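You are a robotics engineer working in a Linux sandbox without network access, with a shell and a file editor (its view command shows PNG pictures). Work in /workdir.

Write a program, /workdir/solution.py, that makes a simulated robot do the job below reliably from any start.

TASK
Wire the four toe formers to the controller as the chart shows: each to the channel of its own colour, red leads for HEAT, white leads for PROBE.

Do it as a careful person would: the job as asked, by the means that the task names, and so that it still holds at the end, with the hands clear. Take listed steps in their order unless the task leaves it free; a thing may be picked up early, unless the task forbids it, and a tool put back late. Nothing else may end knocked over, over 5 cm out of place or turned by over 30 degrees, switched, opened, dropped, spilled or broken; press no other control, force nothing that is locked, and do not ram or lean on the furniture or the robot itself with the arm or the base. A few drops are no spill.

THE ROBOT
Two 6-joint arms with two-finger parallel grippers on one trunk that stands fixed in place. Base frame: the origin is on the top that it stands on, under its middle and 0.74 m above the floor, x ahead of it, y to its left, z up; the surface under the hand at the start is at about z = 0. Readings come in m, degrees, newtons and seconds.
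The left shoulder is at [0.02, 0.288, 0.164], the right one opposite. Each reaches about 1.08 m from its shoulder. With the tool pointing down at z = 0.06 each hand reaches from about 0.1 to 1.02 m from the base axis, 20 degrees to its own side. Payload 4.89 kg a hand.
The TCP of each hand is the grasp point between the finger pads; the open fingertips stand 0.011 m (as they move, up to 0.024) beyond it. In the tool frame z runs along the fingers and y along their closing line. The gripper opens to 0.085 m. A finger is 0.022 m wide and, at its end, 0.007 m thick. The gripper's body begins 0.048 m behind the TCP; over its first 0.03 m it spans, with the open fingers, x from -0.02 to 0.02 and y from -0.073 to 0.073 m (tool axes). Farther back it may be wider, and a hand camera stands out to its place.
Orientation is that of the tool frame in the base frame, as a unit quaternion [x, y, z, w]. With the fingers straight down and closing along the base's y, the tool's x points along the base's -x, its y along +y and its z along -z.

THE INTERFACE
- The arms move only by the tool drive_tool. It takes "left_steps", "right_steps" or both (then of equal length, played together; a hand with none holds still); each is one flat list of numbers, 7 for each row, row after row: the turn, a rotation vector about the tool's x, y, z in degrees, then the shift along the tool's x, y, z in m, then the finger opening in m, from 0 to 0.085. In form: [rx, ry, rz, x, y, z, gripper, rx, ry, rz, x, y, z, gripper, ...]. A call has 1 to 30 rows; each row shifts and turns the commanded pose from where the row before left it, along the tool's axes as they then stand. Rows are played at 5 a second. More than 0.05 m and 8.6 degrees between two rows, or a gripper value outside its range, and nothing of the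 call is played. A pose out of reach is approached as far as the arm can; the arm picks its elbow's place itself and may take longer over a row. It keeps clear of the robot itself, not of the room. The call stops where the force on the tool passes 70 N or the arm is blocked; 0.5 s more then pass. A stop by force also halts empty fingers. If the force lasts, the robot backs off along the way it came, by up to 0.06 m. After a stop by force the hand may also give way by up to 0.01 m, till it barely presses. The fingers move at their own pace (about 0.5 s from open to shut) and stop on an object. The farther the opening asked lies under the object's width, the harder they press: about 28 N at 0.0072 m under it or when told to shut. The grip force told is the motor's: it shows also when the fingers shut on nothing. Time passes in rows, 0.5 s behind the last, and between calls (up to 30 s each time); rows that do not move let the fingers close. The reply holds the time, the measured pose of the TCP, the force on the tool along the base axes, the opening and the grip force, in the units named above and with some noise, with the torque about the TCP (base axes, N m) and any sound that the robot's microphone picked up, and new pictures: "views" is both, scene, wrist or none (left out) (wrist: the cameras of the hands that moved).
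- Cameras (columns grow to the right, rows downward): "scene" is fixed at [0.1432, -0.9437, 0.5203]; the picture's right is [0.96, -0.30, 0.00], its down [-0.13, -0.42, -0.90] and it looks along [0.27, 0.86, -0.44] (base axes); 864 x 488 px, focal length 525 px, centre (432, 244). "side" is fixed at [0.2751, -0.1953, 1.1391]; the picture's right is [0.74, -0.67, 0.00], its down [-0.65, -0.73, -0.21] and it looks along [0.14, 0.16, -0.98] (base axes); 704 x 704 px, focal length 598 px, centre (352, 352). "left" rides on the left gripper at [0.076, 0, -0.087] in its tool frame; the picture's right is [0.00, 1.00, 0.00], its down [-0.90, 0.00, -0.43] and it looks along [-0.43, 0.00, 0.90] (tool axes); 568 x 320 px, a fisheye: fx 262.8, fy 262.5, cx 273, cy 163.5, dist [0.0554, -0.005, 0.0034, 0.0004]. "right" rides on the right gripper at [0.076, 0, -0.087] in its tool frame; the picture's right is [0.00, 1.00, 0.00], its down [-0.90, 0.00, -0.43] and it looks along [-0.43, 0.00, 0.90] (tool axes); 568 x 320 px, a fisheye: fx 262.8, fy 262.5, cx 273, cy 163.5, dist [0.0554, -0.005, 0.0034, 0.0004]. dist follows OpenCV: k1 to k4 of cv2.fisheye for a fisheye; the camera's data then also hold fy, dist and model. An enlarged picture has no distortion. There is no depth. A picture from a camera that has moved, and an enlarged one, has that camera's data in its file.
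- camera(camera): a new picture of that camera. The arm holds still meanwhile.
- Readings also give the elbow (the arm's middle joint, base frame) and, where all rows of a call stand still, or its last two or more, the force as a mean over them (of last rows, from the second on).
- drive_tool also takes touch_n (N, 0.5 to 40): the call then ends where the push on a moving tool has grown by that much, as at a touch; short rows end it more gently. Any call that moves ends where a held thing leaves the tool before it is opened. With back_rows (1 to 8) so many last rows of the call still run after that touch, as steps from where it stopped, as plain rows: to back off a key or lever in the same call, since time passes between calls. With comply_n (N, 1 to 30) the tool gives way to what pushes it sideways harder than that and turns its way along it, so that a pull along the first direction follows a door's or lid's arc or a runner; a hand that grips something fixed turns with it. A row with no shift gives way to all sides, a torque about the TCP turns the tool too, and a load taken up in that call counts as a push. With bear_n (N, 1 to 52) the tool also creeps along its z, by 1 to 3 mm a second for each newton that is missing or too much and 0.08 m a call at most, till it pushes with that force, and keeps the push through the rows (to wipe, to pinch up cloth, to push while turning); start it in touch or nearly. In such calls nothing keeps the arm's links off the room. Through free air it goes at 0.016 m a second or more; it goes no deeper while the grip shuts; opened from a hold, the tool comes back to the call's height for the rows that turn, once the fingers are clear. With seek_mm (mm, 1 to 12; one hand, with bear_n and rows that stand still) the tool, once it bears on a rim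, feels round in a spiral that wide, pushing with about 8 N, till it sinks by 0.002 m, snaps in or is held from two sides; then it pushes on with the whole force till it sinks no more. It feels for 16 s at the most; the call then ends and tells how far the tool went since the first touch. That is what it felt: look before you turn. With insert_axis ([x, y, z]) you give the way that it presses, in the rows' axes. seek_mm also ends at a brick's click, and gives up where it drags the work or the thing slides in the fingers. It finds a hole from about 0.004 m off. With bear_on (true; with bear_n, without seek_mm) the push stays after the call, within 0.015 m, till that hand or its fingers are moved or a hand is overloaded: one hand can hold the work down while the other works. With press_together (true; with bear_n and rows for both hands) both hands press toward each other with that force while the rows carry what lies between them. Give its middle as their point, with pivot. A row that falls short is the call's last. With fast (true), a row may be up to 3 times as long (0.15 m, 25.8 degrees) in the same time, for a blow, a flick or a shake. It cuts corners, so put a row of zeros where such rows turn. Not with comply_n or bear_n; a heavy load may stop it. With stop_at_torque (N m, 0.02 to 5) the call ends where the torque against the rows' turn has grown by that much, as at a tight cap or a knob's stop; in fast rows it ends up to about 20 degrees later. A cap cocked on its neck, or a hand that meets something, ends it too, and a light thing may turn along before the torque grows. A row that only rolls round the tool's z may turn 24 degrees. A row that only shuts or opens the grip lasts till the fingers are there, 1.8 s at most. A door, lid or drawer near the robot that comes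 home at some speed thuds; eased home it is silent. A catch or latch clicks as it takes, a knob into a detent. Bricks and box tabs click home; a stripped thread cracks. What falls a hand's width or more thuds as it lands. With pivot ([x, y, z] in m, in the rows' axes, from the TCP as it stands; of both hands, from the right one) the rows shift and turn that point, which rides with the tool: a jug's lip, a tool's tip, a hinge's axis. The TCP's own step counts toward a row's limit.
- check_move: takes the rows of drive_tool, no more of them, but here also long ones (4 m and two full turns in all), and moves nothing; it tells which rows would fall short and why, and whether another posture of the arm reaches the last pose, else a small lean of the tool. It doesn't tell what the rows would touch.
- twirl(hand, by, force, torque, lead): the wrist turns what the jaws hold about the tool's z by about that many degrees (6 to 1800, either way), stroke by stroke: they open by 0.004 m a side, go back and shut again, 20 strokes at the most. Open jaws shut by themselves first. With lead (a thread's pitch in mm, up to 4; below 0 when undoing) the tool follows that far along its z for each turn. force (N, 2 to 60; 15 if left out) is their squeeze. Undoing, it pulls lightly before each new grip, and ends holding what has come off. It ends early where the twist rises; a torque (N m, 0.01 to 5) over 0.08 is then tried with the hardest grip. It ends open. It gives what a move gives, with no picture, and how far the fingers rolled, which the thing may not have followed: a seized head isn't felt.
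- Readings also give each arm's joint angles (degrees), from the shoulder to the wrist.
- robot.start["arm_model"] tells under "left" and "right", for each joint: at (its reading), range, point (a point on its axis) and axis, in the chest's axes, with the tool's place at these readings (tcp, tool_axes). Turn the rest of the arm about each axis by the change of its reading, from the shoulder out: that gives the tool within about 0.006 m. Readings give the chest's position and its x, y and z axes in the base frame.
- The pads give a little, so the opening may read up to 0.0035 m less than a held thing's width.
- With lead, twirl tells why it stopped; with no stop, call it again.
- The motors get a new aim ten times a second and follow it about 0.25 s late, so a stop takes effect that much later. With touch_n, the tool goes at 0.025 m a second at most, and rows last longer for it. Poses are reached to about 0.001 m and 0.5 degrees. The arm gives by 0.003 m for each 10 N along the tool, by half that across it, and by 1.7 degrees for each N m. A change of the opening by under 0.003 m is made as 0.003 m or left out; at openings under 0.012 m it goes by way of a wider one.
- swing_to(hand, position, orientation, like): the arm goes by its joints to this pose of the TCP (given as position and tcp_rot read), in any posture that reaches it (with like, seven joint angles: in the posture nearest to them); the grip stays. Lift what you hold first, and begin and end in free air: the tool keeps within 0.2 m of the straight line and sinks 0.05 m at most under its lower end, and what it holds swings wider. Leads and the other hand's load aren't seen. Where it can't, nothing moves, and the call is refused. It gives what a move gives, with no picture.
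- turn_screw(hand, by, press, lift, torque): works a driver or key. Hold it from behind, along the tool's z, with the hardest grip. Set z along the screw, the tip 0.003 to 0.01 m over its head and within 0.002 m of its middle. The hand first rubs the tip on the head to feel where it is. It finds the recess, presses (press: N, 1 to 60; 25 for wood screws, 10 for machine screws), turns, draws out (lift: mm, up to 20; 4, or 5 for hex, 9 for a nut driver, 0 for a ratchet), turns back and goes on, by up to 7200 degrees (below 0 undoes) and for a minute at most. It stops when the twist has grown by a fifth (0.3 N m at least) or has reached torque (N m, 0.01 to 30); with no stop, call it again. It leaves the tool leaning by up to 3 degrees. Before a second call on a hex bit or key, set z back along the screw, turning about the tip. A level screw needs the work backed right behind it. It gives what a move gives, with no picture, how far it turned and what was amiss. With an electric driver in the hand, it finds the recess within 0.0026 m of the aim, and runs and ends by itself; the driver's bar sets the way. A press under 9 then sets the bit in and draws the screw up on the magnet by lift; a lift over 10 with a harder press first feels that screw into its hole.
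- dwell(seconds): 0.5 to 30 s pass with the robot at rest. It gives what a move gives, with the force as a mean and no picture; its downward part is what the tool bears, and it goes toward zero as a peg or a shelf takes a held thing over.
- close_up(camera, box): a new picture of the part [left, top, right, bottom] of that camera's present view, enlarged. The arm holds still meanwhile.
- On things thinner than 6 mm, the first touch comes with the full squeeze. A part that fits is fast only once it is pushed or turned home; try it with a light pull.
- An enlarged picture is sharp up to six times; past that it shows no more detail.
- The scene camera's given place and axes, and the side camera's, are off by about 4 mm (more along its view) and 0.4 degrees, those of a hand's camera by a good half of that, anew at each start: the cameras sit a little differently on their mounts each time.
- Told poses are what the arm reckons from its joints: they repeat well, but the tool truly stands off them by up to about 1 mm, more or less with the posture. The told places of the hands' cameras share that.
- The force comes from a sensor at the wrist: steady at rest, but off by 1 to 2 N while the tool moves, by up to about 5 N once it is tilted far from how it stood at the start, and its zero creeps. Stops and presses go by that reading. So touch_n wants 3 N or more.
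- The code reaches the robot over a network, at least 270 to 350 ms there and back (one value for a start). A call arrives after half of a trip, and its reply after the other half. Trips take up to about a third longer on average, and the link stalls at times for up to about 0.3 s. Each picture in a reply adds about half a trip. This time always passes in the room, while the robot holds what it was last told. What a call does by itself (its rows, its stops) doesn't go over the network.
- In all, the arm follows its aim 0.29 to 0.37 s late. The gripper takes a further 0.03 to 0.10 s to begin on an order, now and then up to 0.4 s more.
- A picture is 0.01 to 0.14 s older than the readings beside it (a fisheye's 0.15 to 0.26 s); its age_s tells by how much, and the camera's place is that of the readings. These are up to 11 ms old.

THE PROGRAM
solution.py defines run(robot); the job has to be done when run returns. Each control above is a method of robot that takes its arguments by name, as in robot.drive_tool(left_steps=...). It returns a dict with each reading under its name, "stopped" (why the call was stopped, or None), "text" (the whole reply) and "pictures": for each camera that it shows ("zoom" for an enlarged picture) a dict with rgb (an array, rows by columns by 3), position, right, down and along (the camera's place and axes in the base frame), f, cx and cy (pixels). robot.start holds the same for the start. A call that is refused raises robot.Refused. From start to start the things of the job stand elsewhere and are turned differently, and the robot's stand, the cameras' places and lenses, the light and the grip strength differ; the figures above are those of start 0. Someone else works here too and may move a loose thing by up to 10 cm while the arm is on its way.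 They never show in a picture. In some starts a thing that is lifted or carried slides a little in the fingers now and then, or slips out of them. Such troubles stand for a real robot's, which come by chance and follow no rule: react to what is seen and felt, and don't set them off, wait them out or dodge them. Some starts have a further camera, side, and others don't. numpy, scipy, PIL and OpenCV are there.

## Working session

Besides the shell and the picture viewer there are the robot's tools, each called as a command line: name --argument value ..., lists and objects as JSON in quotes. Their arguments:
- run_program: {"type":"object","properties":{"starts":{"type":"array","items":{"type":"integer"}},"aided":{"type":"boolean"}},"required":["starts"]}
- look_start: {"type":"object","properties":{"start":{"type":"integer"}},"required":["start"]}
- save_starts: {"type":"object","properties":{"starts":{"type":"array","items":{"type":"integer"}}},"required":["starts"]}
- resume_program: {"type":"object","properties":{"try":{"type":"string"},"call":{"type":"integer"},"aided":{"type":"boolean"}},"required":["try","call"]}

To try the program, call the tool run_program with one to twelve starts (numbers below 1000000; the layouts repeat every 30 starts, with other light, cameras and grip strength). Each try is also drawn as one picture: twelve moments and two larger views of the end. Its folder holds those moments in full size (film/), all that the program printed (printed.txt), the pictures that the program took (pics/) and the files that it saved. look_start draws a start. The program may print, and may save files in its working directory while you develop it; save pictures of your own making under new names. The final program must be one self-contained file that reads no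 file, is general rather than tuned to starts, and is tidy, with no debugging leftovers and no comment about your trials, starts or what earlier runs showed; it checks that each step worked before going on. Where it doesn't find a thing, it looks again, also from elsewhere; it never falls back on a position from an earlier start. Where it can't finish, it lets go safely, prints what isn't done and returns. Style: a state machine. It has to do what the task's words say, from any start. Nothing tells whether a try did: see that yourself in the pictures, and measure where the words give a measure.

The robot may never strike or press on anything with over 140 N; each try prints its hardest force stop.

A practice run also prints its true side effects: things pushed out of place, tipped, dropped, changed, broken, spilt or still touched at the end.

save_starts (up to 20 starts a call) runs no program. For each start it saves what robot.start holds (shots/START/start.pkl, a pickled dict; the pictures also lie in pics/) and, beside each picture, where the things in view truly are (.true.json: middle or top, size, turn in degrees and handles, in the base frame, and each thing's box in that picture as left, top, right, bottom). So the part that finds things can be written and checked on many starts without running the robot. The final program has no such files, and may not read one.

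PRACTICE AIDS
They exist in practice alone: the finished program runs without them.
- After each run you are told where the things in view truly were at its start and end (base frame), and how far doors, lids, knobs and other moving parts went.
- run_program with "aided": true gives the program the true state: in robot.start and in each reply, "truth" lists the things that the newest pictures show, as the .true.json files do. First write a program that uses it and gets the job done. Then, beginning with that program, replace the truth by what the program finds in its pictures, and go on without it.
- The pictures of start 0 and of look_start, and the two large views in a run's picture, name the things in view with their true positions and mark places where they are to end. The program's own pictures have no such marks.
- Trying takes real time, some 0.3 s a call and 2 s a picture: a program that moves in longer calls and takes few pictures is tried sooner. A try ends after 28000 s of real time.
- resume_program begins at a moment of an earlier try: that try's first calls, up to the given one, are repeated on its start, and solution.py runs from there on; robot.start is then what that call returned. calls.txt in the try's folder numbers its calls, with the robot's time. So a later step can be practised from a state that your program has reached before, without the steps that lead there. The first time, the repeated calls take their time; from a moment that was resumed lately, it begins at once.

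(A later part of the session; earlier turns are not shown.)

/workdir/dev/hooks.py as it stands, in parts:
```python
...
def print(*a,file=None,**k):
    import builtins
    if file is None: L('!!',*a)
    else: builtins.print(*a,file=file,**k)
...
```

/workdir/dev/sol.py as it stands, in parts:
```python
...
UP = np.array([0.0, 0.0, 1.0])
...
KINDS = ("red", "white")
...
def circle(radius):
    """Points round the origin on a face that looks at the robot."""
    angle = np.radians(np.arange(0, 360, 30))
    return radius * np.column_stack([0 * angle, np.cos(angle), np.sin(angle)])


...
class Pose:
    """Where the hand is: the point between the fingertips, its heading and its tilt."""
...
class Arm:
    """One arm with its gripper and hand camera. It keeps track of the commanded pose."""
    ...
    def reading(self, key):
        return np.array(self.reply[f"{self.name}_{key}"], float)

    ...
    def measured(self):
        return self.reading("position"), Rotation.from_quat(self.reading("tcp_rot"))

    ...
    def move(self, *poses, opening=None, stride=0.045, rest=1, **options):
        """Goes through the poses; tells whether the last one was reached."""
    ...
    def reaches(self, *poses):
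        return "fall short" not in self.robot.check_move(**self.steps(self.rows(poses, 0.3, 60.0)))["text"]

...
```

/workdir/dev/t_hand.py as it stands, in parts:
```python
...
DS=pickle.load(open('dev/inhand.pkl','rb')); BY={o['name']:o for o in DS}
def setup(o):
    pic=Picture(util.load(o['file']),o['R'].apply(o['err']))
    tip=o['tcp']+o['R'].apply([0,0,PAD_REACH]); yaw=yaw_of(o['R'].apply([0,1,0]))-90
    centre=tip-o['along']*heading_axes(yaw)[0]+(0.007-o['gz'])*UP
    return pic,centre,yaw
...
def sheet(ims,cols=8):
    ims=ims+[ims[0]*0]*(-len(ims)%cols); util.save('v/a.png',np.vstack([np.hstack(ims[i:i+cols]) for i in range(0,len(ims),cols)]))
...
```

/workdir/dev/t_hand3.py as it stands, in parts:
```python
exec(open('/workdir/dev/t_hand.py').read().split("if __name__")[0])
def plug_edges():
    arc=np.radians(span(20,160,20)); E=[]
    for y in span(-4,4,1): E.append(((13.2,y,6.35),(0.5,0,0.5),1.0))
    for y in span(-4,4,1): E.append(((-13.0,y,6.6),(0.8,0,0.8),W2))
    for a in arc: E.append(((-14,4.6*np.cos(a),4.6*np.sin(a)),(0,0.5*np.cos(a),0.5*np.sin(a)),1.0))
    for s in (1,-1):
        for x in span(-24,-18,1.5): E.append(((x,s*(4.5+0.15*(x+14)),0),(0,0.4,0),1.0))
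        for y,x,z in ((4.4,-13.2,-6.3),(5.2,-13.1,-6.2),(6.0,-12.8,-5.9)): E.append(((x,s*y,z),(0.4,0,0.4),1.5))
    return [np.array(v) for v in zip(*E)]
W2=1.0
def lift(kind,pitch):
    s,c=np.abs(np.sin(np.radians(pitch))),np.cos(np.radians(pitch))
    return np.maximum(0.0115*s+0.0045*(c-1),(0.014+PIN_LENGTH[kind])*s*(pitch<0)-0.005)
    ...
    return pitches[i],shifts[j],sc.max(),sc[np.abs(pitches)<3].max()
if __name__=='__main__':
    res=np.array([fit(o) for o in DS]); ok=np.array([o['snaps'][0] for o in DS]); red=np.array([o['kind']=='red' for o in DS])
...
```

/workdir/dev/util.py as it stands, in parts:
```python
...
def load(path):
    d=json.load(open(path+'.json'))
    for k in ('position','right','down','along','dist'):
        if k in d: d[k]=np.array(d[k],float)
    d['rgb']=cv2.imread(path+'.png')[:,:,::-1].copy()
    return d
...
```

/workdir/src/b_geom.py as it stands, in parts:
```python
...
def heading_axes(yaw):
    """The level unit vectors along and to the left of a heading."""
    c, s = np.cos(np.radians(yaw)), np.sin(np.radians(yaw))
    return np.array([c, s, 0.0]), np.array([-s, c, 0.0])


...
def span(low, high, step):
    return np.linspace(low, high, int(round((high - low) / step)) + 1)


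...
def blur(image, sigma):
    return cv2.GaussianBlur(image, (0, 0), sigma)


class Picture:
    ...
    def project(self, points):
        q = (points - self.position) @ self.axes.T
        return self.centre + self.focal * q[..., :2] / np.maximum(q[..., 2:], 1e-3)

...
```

```bash
cd /workdir; python3 dev/t_hand3.py | paste - - - | cut -c1-220
```

```text
[-34.   -4.   -0.2   4.    6.    8.    8. ] [-2.25 -2.   -1.    0.    0.75  1.5   2.5 ] [0.8  0.84 0.93 0.99]	[-36.  -34.   -8.4   0.    4.   10.   14. ] [-4.75 -3.5  -1.75 -0.25  1.    1.88  4.75] [0.66 0.68 0.71 0.8 ]	
014:10:z403 white ..S 2 1.0 0.81 0.81	014:11:z285 white S -34 -3.0 0.74 0.74	014:12:z116 white S -34 -3.5 0.76 0.69
014:12:z353 white S -34 -3.3 0.74 0.72	014:12:z446 red ... -28 -2.0 0.75 0.73	014:13:z189 white S -34 -2.8 0.73 0.70
014:13:z223 white S 10 1.5 0.72 0.71	014:14:z218 white S 10 1.0 0.75 0.75	014:15:z209 white S -10 -0.7 0.66 0.65
014:15:z224 white S -34 -3.5 0.69 0.64	014:15:z254 red .... -6 0.0 0.91 0.85	014:15:z281 red .S -14 1.0 0.89 0.62
014:15:z363 white S -34 -3.5 0.69 0.64	014:15:z380 white S 8 0.0 0.80 0.74	014:16:z38 red .S 4 -1.3 0.99 0.98
014:16:z227 red .S -6 -0.7 0.99 0.99	014:16:z284 white .S -30 1.0 0.76 0.72	014:4:z98 white S 8 0.3 0.82 0.79
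014:4:z356 red .... 4 0.5 0.98 0.97	014:4:z385 red S 8 0.0 0.99 0.99	014:4:z467 white .... 2 0.5 0.72 0.72
014:6:z38 white S -34 -3.0 0.78 0.71	014:6:z277 white S -32 -3.3 0.75 0.75	014:6:z294 white S 10 0.7 0.72 0.71
014:7:z215 white .... 2 -2.8 0.86 0.86	014:7:z389 white S 8 1.5 0.77 0.77	014:7:z438 white S -34 -3.3 0.74 0.73
014:8:z151 red .S 8 1.0 1.00 0.99	017:11:z387 red .S -12 1.3 0.99 0.81	017:11:z510 red .S -6 0.7 1.00 0.95
017:11:z545 white .S -4 -1.3 0.82 0.76	017:12:z151 white S -30 0.0 0.78 0.76	017:12:z259 white S 10 1.3 0.70 0.70
017:12:z327 white S 12 0.7 0.72 0.72	017:13:z227 white .... 10 2.5 0.66 0.50	017:13:z271 white .... 12 1.3 0.72 0.63
017:13:z530 red S 8 0.0 1.00 0.98	017:13:z562 white S 10 1.7 0.73 0.72	017:14:z99 red S 8 -0.7 0.97 0.97
017:14:z652 red .S 0 0.3 1.00 1.00	017:15:z268 white S -34 -4.0 0.70 0.64	017:15:z303 red S -30 1.3 0.84 0.79
017:15:z319 red .S 2 0.7 0.91 0.91	017:16:z290 red S 8 -0.5 0.99 0.97	017:16:z320 white S 10 1.0 0.79 0.78
017:4:z53 red .S 4 1.5 0.99 0.99	017:4:z188 white S 8 -0.3 0.82 0.72	017:4:z353 white S -20 4.8 0.70 0.48
017:4:z369 white S 14 0.0 0.80 0.77	017:4:z561 white S -34 -4.8 0.74 0.71	017:6:z347 white S -32 -2.8 0.78 0.75
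017:7:z154 red S 8 0.3 0.99 0.99	017:7:z188 white .... 2 -2.3 0.86 0.86	017:7:z483 white S -30 -1.5 0.71 0.69
019:13:z215 red S -34 -2.3 0.82 0.82	019:13:z363 white S -28 0.7 0.71 0.69	019:13:z482 red S 8 -0.3 0.99 0.92
019:13:z532 white .... -6 0.7 0.79 0.73	019:14:z348 red .... -28 -0.5 0.97 0.65	019:14:z378 red .... -28 -0.7 0.97 0.63
019:14:z408 red .... -28 -3.8 0.91 0.59	019:14:z452 red .... -32 -1.3 0.95 0.60	019:14:z496 red .... -32 -1.3 0.92 0.56
019:15:z242 red S 8 -0.7 1.00 0.99	019:15:z592 white S -34 -4.0 0.70 0.62	019:15:z609 white S -28 1.5 0.70 0.62
019:15:z666 white S -36 -3.5 0.69 0.56	019:15:z683 white S -28 1.5 0.68 0.59	019:4:z154 red ..S -4 1.7 0.98 0.93
019:4:z213 white S 8 2.5 0.80 0.79	019:4:z308 white .S -4 -0.5 0.76 0.67	019:4:z347 white .S -4 0.7 0.76 0.70
019:4:z367 white S -34 -4.5 0.75 0.72	019:7:z238 red .S -8 0.7 0.98 0.90	019:7:z334 red S 8 0.3 1.00 0.99
019:7:z353 white S -34 -3.3 0.72 0.69	019:8:z191 white .S -4 0.5 0.89 0.80	019:8:z411 red .S 4 0.3 0.97 0.95
019:8:z464 white .S -6 1.7 0.74 0.62	019:8:z561 red S 8 -2.0 0.96 0.95	019:8:z578 red S 8 -0.7 0.98 0.95
```

```bash
cd /workdir; cat > dev/t_hand4.py <<'E'
exec(open('/workdir/dev/t_hand3.py').read().split("def plug_edges")[0]+"def lift"+open('/workdir/dev/t_hand3.py').read().split("def lift")[1].split("def fit")[0])
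def groups():
    G={}; arc=np.radians(span(30,150,20))
    G['front']=[((13.2,y,6.35),(-0.4,0,-0.4)) for y in span(-4,4,1)]
    G['ridge']=[((-13.0,y,6.6),(-0.8,0,-0.8)) for y in span(-3.5,3.5,1)]
    G['arc']=[((-14,4.6*np.cos(a),4.6*np.sin(a)),(0,-0.5*np.cos(a),-0.5*np.sin(a))) for a in arc]
    G['boot']=[((x,s*(4.4+0.15*(x+14)),0),(0,-0.35*s,0)) for x in span(-24,-20,1) for s in(1,-1)]
    G['neck']=[((x,s*(4.4+0.15*(x+14)),0),(0,-0.35*s,0)) for x in span(-29,-26,1) for s in(1,-1)]
    G['corner']=[((x,s*y,z),(0.4,0,0.4)) for y,x,z in ((4.6,-13.2,-6.3),(5.2,-13.1,-6.2),(5.8,-12.9,-6.0)) for s in (1,-1)]
    return {k:[np.array(v)/1000 for v in zip(*e)] for k,e in G.items()}
GR=groups(); pitches=span(-44,16,2); shifts=span(-0.005,0.005,0.00025)
def feats(o):
    pic,c,yaw=setup(o); a,_=heading_axes(yaw); light=blur(np.log(pic.rgb),1.5); out={k:[] for k in GR}
    for p in pitches:
        R=Rotation.from_euler('ZY',[yaw,-p],degrees=True); base=c+lift(o['kind'],p)*UP+shifts[:,None,None]*a
        for g,(P,S) in GR.items():
            uv=[pic.project(base+R.apply(P+k*S)).astype(np.float32) for k in(1,-1)]
            u,v=[cv2.remap(light,q[...,0],q[...,1],cv2.INTER_LINEAR,borderMode=cv2.BORDER_REPLICATE) for q in uv]
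            out[g].append(u-v)
    return {g:np.array(v,np.float16) for g,v in out.items()}
if __name__=='__main__':
    F=[feats(o) for o in DS]; pickle.dump(F,open('v/feats.pkl','wb'))
    i0=22
    for kind in KINDS:
        idx=[i for i,o in enumerate(DS) if o['snaps'][0] and o['kind']==kind]
        for g in GR:
            A=np.array([F[i][g][i0,12:29].astype(float).mean(1) for i in idx])  # n, shift, rgb
            m=A.mean(0); j=np.abs(m).sum(1).argmax()
            print(kind,g,'shift %.2f'%(shifts[12+j]*1e3),'mean',m[j].round(2),'p10/90 R',np.percentile(A[:,j,0],[10,90]).round(2),'G',np.percentile(A[:,j,1],[10,90]).round(2))
E
python3 dev/t_hand4.py
```

```text
red front shift -1.25 mean [ 0.38 -0.22 -0.21] p10/90 R [-0.03  0.79] G [-0.54  0.01]
red ridge shift 0.00 mean [0.32 0.45 0.5 ] p10/90 R [0.21 0.43] G [0.15 0.69]
red arc shift -0.25 mean [-0.09 -0.25 -0.28] p10/90 R [-0.2   0.01] G [-0.43 -0.07]
red boot shift -0.25 mean [ 0.11 -0.64 -0.68] p10/90 R [0.01 0.21] G [-0.91 -0.23]
red neck shift 1.50 mean [ 0.1  -0.46 -0.49] p10/90 R [0.03 0.18] G [-0.66 -0.23]
red corner shift 0.75 mean [-0.02 -0.56 -0.6 ] p10/90 R [-0.14  0.08] G [-0.94 -0.08]
white front shift -0.50 mean [0.59 0.54 0.6 ] p10/90 R [0.01 1.21] G [0.01 1.01]
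white ridge shift 0.75 mean [0.33 0.33 0.34] p10/90 R [0.23 0.42] G [0.22 0.42]
white arc shift -0.50 mean [-0.07 -0.07 -0.07] p10/90 R [-0.18  0.02] G [-0.18  0.02]
white boot shift -0.75 mean [0.23 0.23 0.24] p10/90 R [0.08 0.37] G [0.08 0.37]
white neck shift 1.25 mean [0.2  0.2  0.21] p10/90 R [0.11 0.3 ] G [0.11 0.3 ]
white corner shift -0.25 mean [0.15 0.14 0.14] p10/90 R [0.   0.35] G [0.   0.35]
```

```bash
cd /workdir; cat > dev/t_hand5.py <<'E'
import pickle,numpy as np,itertools
DS=pickle.load(open('dev/inhand.pkl','rb')); F=pickle.load(open('v/feats.pkl','rb'))
pitches=np.arange(-44,17,2); shifts=np.linspace(-0.005,0.005,41)
ok=np.array([o['snaps'][0] for o in DS]); red=np.array([o['kind']=='red' for o in DS])
def parts(i,caps):
    f={g:v.astype(np.float32) for g,v in F[i].items()}
    own=(lambda d:d[...,0]-d[...,1]) if red[i] else (lambda d:d.max(-1))
    c=lambda v,cap:np.tanh(v/cap).mean(-1)
    return np.array([c(own(f['front']),caps[0]),c(f['ridge'].mean(-1),caps[1]),c(own(f['boot']),caps[2]),c(own(f['corner']),caps[2]),c(-f['arc'].mean(-1),caps[1])])
def run(w,prior,P,pp):
    sc=np.einsum('g,ngps->nps',np.array(w,float),P)-prior*(shifts/0.003)**2-pp*np.abs(pitches[:,None])/30
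    k=sc.reshape(len(sc),-1).argmax(1); i,j=np.unravel_index(k,sc.shape[1:]); return pitches[i],shifts[j],sc.max((1,2))
if __name__=='__main__':
  for caps in [(0.6,0.3,0.4),(1.0,0.4,0.5)]:
    P=np.array([parts(i,caps) for i in range(len(DS))])
    for w in [(1,1,1,0.5,0),(1,1,0.5,0.5,0.5),(1,1,1,1,0.5),(1,1,0,0,0)]:
        p,s,v=run(w,0.1,P,0.1)
        print(caps,w,[np.percentile(p[ok&k],[0,2,10,50,90,98,100]).round().astype(int).tolist() for k in(red,~red)],p[[o['name'].startswith(('019:14','019:13','017:13')) and not o['snaps'][0] for o in DS]])
E
python3 dev/t_hand5.py
```

```text
(0.6, 0.3, 0.4) (1, 1, 1, 0.5, 0) [[-10, -5, -4, -2, 0, 0, 4], [-36, -7, -4, -2, 0, 2, 2]] [-34  10  -6 -30 -14 -16 -24 -36]
(0.6, 0.3, 0.4) (1, 1, 0.5, 0.5, 0.5) [[-8, -4, -2, -2, 0, 2, 6], [-36, -21, -2, 0, 0, 2, 4]] [-34  12 -36 -22 -26 -14 -40 -28]
(0.6, 0.3, 0.4) (1, 1, 1, 1, 0.5) [[-10, -4, -4, -2, 0, 1, 8], [-36, -34, -2, 0, 0, 2, 4]] [-34  12 -38 -22 -26 -22 -40 -28]
(0.6, 0.3, 0.4) (1, 1, 0, 0, 0) [[-8, -4, -4, -2, 0, 2, 6], [-36, -22, -4, -2, 0, 0, 2]] [-34 -36 -36  12 -14 -16 -24 -16]
(1.0, 0.4, 0.5) (1, 1, 1, 0.5, 0) [[-10, -4, -4, -2, 0, 0, 4], [-42, -35, -4, -2, 0, 0, 2]] [-34  10  -4 -22 -14 -16 -24 -36]
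(1.0, 0.4, 0.5) (1, 1, 0.5, 0.5, 0.5) [[-8, -4, -2, -2, 0, 1, 6], [-36, -35, -2, -2, 0, 2, 2]] [-34  12 -36 -22 -26 -22 -40 -28]
(1.0, 0.4, 0.5) (1, 1, 1, 1, 0.5) [[-8, -4, -4, -2, 0, 2, 8], [-36, -34, -2, 0, 0, 2, 2]] [-34  12 -38 -22 -26 -22 -26 -28]
(1.0, 0.4, 0.5) (1, 1, 0, 0, 0) [[-8, -4, -4, -2, 0, 2, 14], [-38, -36, -4, -2, -1, 0, 2]] [-34 -36 -36  12 -16 -16 -24 -16]
```

```bash
cd /workdir; cat > dev/t_hand6.py <<'E'
exec(open('/workdir/dev/t_hand4.py').read().split("if __name__")[0])
def ov(o,pose,size=440):
    pic,c,yaw=setup(o); im=np.clip((pic.rgb-4)*1.5,0,255).astype(np.uint8).copy(); dx,dz,pitch=pose
    R=Rotation.from_euler('ZY',[yaw,-pitch],degrees=True); c2=c+dx*heading_axes(yaw)[0]+dz*UP
    for g,col in zip(('front','ridge','arc','boot','corner'),((0,255,0),(255,255,0),(0,255,255),(255,0,255),(0,120,255))):
        for q in pic.project(c2+R.apply(GR[g][0])): cv2.circle(im,tuple(int(v) for v in q.round()),2,col,-1)
    m=pic.project(c); h=int(0.024*pic.focal/0.11); x0,y0=int(m[0]-0.5*h),int(m[1]-1.0*h)
    im=np.pad(im,((300,300),(300,300),(0,0)))[y0+300:y0+300+2*h,x0+300:x0+300+h]
    im=cv2.resize(im,(size//2,size)); cv2.putText(im,o['name'][1:]+' %d'%pitch,(2,size-6),0,0.5,(255,255,0),1); return im
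if __name__=='__main__':
    L=[('019:14:z348',p) for p in(-22,-30,-38)]+[('019:14:z378',-30),('019:14:z408',-30),('019:14:z496',-30),('019:13:z532',-8),('017:13:z227',10)]
    sheet([ov(BY[n],(0,lift(BY[n]['kind'],p),p)) for n,p in L])
E
python3 dev/t_hand6.py
```

```text
(no output)
```

View /workdir/v/a.png

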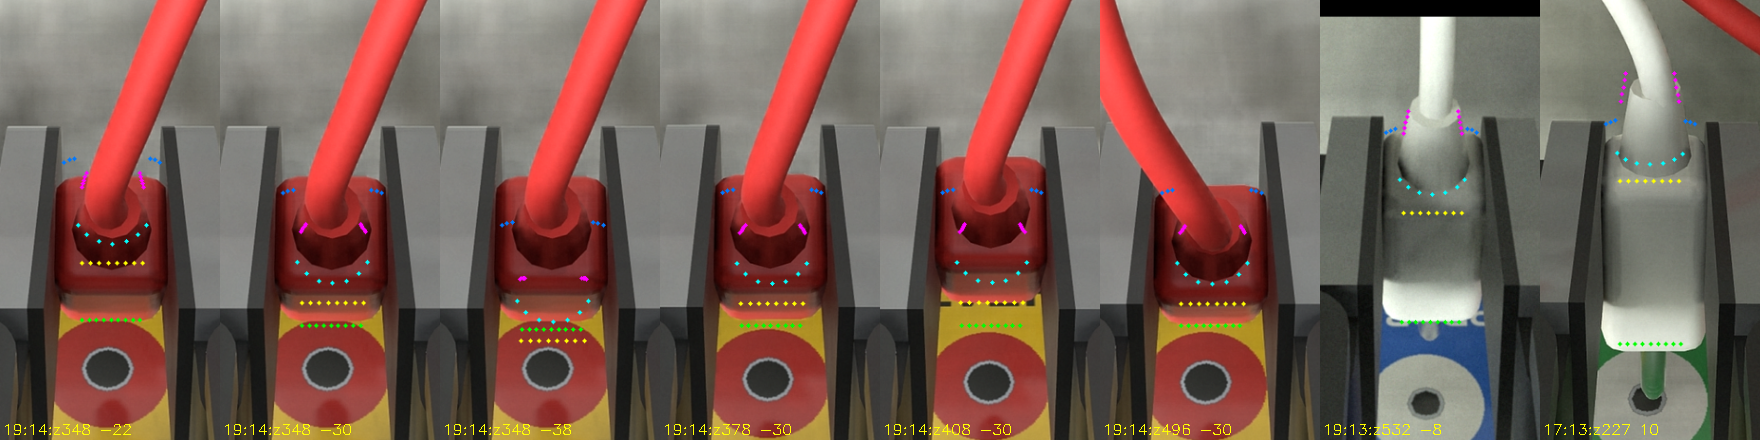

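```bash
cd /workdir; cat > dev/t_hand7.py <<'E'
exec(open('dev/t_hand5.py').read().split("if __name__")[0])
caps=(0.6,0.3,0.4); P=np.array([parts(i,caps) for i in range(len(DS))]); P[:,:,pitches<-22]=-1
for w in [(1,1,1,0.5,0),(1,1.5,1,0.5,0.5)]:
    p,s,v=run(w,0.1,P,0.1); v=v/sum(w)
    print(w,[(np.percentile(p[ok&k],[0,1,10,50,90,99,100]).round().astype(int).tolist(),np.percentile(v[ok&k],[0,1,5,50]).round(2).tolist()) for k in(red,~red)])
    print('; '.join('%s %s %d %.1f %.2f'%(o['name'][1:],''.join('.S'[x] for x in o['snaps']),p[i],s[i]*1e3,v[i]) for i,o in enumerate(DS) if not ok[i] or p[i]<-7 or p[i]>3 or v[i]<0.42))
E
python3 dev/t_hand7.py
```

```text
(1, 1, 1, 0.5, 0) [([-10, -6, -4, -2, 0, 2, 4], [0.53, 0.58, 0.67, 0.88]), ([-8, -6, -4, -2, 0, 2, 16], [0.44, 0.49, 0.54, 0.7])]
14:10:z403 ..S -2 0.7 0.75; 14:12:z446 ... 2 -2.0 0.53; 14:13:z241 S -10 -3.8 0.80; 14:15:z254 .... -8 -1.0 0.63; 14:15:z281 .S -12 0.0 0.57; 14:16:z38 .S -4 -2.5 0.92; 14:16:z227 .S -8 -1.3 0.90; 14:16:z284 .S 4 -4.0 0.61; 14:4:z356 .... -4 -1.0 0.91; 14:4:z467 .... -2 -0.3 0.50; 14:7:z215 .... -2 -3.0 0.82; 14:8:z151 .S -2 0.3 0.92; 17:11:z387 .S -8 1.7 0.75; 17:11:z510 .S -6 0.7 0.95; 17:11:z545 .S -6 -2.0 0.71; 17:13:z227 .... 8 2.3 0.50; 17:13:z271 .... 10 1.7 0.60; 17:14:z652 .S 0 0.3 0.89; 17:15:z319 .S -2 -0.7 0.64; 17:4:z53 .S -4 0.3 0.79; 17:4:z353 S 16 -0.5 0.44; 17:7:z188 .... -4 -4.0 0.60; 19:13:z459 S -8 -1.7 0.64; 19:13:z482 S 4 0.5 0.85; 19:13:z532 .... -6 0.0 0.52; 19:14:z348 .... -22 3.0 0.42; 19:14:z378 .... -14 -0.5 0.58; 19:14:z408 .... -16 -4.2 0.52; 19:14:z452 .... -22 -2.3 0.33; 19:14:z496 .... -18 0.5 0.41; 19:15:z666 S -8 0.0 0.53; 19:4:z154 ..S -6 0.3 0.67; 19:4:z308 .S -6 -1.3 0.59; 19:4:z347 .S -6 0.3 0.61; 19:7:z238 .S -10 0.3 0.88; 19:8:z191 .S -6 -0.5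 0.68; 19:8:z411 .S -2 -0.7 0.86; 19:8:z464 .S -6 1.3 0.56
(1, 1.5, 1, 0.5, 0.5) [([-8, -6, -2, -2, 0, 2, 6], [0.54, 0.59, 0.68, 0.86]), ([-6, -4, -2, 0, 0, 2, 16], [0.38, 0.47, 0.53, 0.68])]
14:10:z403 ..S 0 1.3 0.69; 14:12:z446 ... 2 -1.7 0.54; 14:13:z241 S -8 -3.5 0.79; 14:15:z254 .... -8 -1.0 0.63; 14:15:z281 .S 2 -1.0 0.54; 14:16:z38 .S -2 -2.3 0.89; 14:16:z227 .S -8 -1.3 0.89; 14:16:z284 .S 0 -2.3 0.58; 14:4:z356 .... -4 -1.3 0.87; 14:4:z467 .... -2 -0.5 0.50; 14:7:z215 .... -2 -3.0 0.75; 14:8:z151 .S 0 0.5 0.89; 17:11:z387 .S -8 2.0 0.66; 17:11:z510 .S -6 1.0 0.94; 17:11:z545 .S -6 -2.0 0.68; 17:13:z227 .... 8 2.3 0.49; 17:13:z271 .... 12 1.5 0.55; 17:14:z652 .S 0 0.3 0.88; 17:15:z319 .S -2 -0.7 0.64; 17:4:z53 .S 0 1.0 0.78; 17:4:z353 S 16 -0.3 0.38; 17:7:z188 .... -4 -4.5 0.60; 19:13:z459 S -8 -1.7 0.65; 19:13:z482 S 6 -0.3 0.82; 19:13:z532 .... -6 0.0 0.51; 19:14:z348 .... -22 3.3 0.46; 19:14:z378 .... -14 -0.7 0.54; 19:14:z408 .... -14 -4.0 0.50; 19:14:z452 .... -22 -2.0 0.34; 19:14:z496 .... -16 0.5 0.41; 19:4:z154 ..S -8 0.3 0.67; 19:4:z308 .S -6 -1.3 0.58; 19:4:z347 .S -6 0.0 0.59; 19:7:z238 .S -10 0.3 0.90; 19:8:z191 .S -6 -0.5 0.71; 19:8:z411 .S -2 -0.7 0.83; 19:8:z464 .S -6 1.3 0.57
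```

```bash
cd /workdir; cat > dev/t_hand7.py <<'E'
exec(open('dev/t_hand5.py').read().split("if __name__")[0])
caps=(0.6,0.3,0.4); P0=np.array([parts(i,caps) for i in range(len(DS))])
vis=np.clip((pitches+26)/8,0,1)[:,None]
steep=[i for i,o in enumerate(DS) if o['name'].startswith('019:14') and not ok[i]]
for neutral in (0.2,0.35,0.5):
  P=P0.copy(); P[:,1:3]=P[:,1:3]*vis+neutral*(1-vis); P[:,:,pitches<-36]=-1
  for w in [(1,1,1,1,0.5),(1,1.2,1,1,1),(0.7,1,1,1,1)]:
    p,s,v=run(w,0.15,P,0.0); v=v/sum(w)
    print(neutral,w,[(np.percentile(p[ok&k],[0,1,10,50,90,99,100]).round().astype(int).tolist(),int((p[ok&k]<-12).sum())) for k in(red,~red)],p[steep],(s[steep]*1e3).round())
E
python3 dev/t_hand7.py
```

```text
0.2 (1, 1, 1, 1, 0.5) [([-8, -4, -4, -2, 0, 2, 8], 0), ([-6, -4, -2, 0, 0, 2, 16], 0)] [-20 -28 -28 -36 -30] [ 4. -1. -4. -5. -0.]
0.2 (1, 1.2, 1, 1, 1) [([-8, -4, -2, 0, 0, 6, 8], 0), ([-6, -4, -2, 0, 0, 4, 16], 0)] [-20 -28 -28 -36 -30] [ 5. -1. -4. -5. -0.]
0.2 (0.7, 1, 1, 1, 1) [([-8, -4, -2, 0, 0, 8, 8], 0), ([-14, -6, -2, 0, 0, 4, 4], 1)] [-28 -28 -20 -32 -30] [-1. -1.  1. -2. -0.]
0.35 (1, 1, 1, 1, 0.5) [([-8, -4, -4, -2, 0, 2, 8], 0), ([-36, -6, -2, 0, 0, 2, 4], 2)] [-28 -28 -28 -36 -30] [-1. -1. -4. -5. -0.]
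0.35 (1, 1.2, 1, 1, 1) [([-8, -4, -2, 0, 0, 6, 8], 0), ([-36, -21, -2, 0, 0, 2, 4], 3)] [-28 -28 -28 -36 -30] [-1. -1. -4. -5. -0.]
0.35 (0.7, 1, 1, 1, 1) [([-8, -4, -2, 0, 0, 8, 8], 0), ([-36, -21, -2, 0, 0, 4, 4], 3)] [-28 -28 -28 -32 -30] [-1. -1. -4. -2. -0.]
0.5 (1, 1, 1, 1, 0.5) [([-8, -4, -4, -2, 0, 2, 8], 0), ([-36, -32, -2, 0, 0, 2, 4], 7)] [-28 -28 -28 -36 -30] [-1. -1. -4. -5. -0.]
0.5 (1, 1.2, 1, 1, 1) [([-8, -4, -2, 0, 0, 6, 8], 0), ([-36, -30, -2, 0, 0, 2, 4], 5)] [-28 -28 -28 -36 -30] [-1. -1. -4. -5. -0.]
0.5 (0.7, 1, 1, 1, 1) [([-8, -4, -2, 0, 0, 8, 8], 0), ([-36, -30, -2, 0, 0, 4, 4], 7)] [-28 -28 -28 -32 -30] [-1. -1. -4. -2. -0.]
```

```bash
cd /workdir; python3 - <<'E'
import glob,json
P=[json.load(open(f))['position'] for f in glob.glob('shots/*/pics/*scene.json')+glob.glob('runs/01[479]_*/pics/000_scene.json') if 'true' not in f]
print(sorted({tuple(round(v,1) for v in p) for p in P}))
E
cat dev/sol.py > solution.py; cat >> solution.py <<'E'

def run(robot):
    np.set_printoptions(precision=3,suppress=True)
    def mk(n):
        arm=Arm.__new__(Arm); arm.robot,arm.name,arm.reply,arm.side=robot,n,robot.start,1
        arm.position,arm.rotation=arm.measured(); arm.opening=0.0; return arm
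    l,r=mk('left'),mk('right')
    l.move(Pose(np.array([0.33,0.10,0.44]),0,12))
    for park in [(0.42,-0.54,0.40,0),(0.50,-0.54,0.60,0),(0.55,-0.66,0.55,0),(0.52,-0.62,0.75,0),(0.55,-0.74,0.45,0),(0.60,-0.54,0.60,0),(0.62,-0.66,0.65,0),(0.5,-0.66,0.70,0)]:
        ok=r.move(Pose(np.array(park[:3]),park[3]))
        out=[]
        for x,z in ((0.19,0.44),(0.24,0.31),(0.31,0.44),(0.385,0.44),(0.46,0.23),(0.385,0.01)):
            lo,hi=-0.40,-0.08
            for _ in range(4):
                mid=(lo+hi)/2
                if l.reaches(Pose(np.array([x,0.0,z]),0,12),Pose(np.array([x,mid,z]),0,12)): hi=mid
                else: lo=mid
            out.append(hi)
        print(park,ok,r.reading('elbow'),np.array(out))
E
```

```text
[(-0.1, -1.1, 0.7), (0.0, -0.9, 0.5), (-0.0, -0.9, 0.6), (0.0, -0.8, 0.5), (0.0, 0.7, 0.5), (0.1, -0.9, 0.5), (0.1, 0.8, 0.4), (0.1, 0.8, 0.5), (0.1, 0.9, 0.4), (0.1, 0.9, 0.5), (0.2, -1.3, 0.5), (0.2, -1.1, 0.3), (0.2, -0.9, 0.5), (0.2, 0.7, 0.6), (0.2, 0.8, 0.5), (0.2, 0.9, 0.4), (0.3, 0.8, 0.4)]
```

resume_program --try "019_start13" --call 1

```text
start 13: the program ran to its end; ended at 78 s after 201 calls; force stops 0; side effects: none; picture: runs/023_start13/film.png
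truly, at the start (base frame, m): red heater lead middle [0.258, 0.242, 0.003]; red heater plug middle [0.345, 0.303, 0.007], turned -68.0 degrees; red heater plug middle [0.363, 0.259, 0.007], turned -68.0 degrees; white probe lead middle [0.251, -0.294, 0.004]; white probe plug middle [0.358, -0.296, 0.007], turned -103.0 degrees; white probe plug middle [0.349, -0.343, 0.007], turned -108.0 degrees; red heater lead middle [0.278, 0.084, 0.004]; red heater plug middle [0.386, 0.088, 0.007], turned -97.0 degrees; red heater plug middle [0.375, 0.045, 0.007], turned -99.0 degrees; white probe lead middle [0.293, -0.141, 0.003]; white probe plug middle [0.398, -0.115, 0.007], turned -89.0 degrees; white probe plug middle [0.399, -0.163, 0.007], turned -89.0 degrees; red heater lead middle [0.374, -0.48, 0.003]; red heater plug middle [0.474, -0.443, 0.007], turned -83.0 degrees; red heater plug middle [0.48, -0.491, 0.007], turned -83.0 degrees; white probe lead middle [0.254, 0.119, 0.004]
truly, at the end (base frame, m): red heater lead middle [0.258, 0.242, 0.003]; red heater plug middle [0.345, 0.303, 0.007], turned -68.0 degrees; red heater plug middle [0.363, 0.259, 0.007], turned -68.0 degrees; white probe lead middle [0.251, -0.294, 0.004]; white probe plug middle [0.358, -0.296, 0.007], turned -103.0 degrees; white probe plug middle [0.349, -0.343, 0.007], turned -108.0 degrees; red heater lead middle [0.278, 0.084, 0.004]; red heater plug middle [0.386, 0.088, 0.007], turned -97.0 degrees; red heater plug middle [0.375, 0.045, 0.007], turned -99.0 degrees; white probe lead middle [0.293, -0.141, 0.003]; white probe plug middle [0.398, -0.115, 0.007], turned -89.0 degrees; white probe plug middle [0.399, -0.163, 0.007], turned -89.0 degrees; red heater lead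 middle [0.374, -0.48, 0.003]; red heater plug middle [0.474, -0.443, 0.007], turned -83.0 degrees; red heater plug middle [0.48, -0.491, 0.007], turned -83.0 degrees; white probe lead middle [0.254, 0.119, 0.004]
(0.42, -0.54, 0.4, 0) True [-0.033 -0.336  0.57 ] [-0.12 -0.16 -0.28 -0.26 -0.36 -0.38]
(0.5, -0.54, 0.6, 0) True [ 0.118 -0.448  0.584] [-0.16 -0.18 -0.2  -0.24 -0.36 -0.38]
(0.55, -0.66, 0.55, 0) True [ 0.159 -0.495  0.57 ] [-0.24 -0.24 -0.22 -0.26 -0.36 -0.38]
(0.52, -0.62, 0.75, 0) False [ 0.226 -0.551  0.533] [-0.3  -0.28 -0.26 -0.26 -0.32 -0.38]
(0.55, -0.74, 0.45, 0) True [ 0.136 -0.489  0.577] [-0.24 -0.24 -0.24 -0.26 -0.36 -0.38]
(0.6, -0.54, 0.6, 0) False [ 0.259 -0.517  0.527] [-0.3  -0.24 -0.22 -0.22 -0.26 -0.38]
(0.62, -0.66, 0.65, 0) False [ 0.26  -0.519  0.526] [-0.3  -0.24 -0.22 -0.22 -0.26 -0.38]
(0.5, -0.66, 0.7, 0) False [ 0.257 -0.52   0.527] [-0.3  -0.24 -0.22 -0.22 -0.28 -0.38]
```

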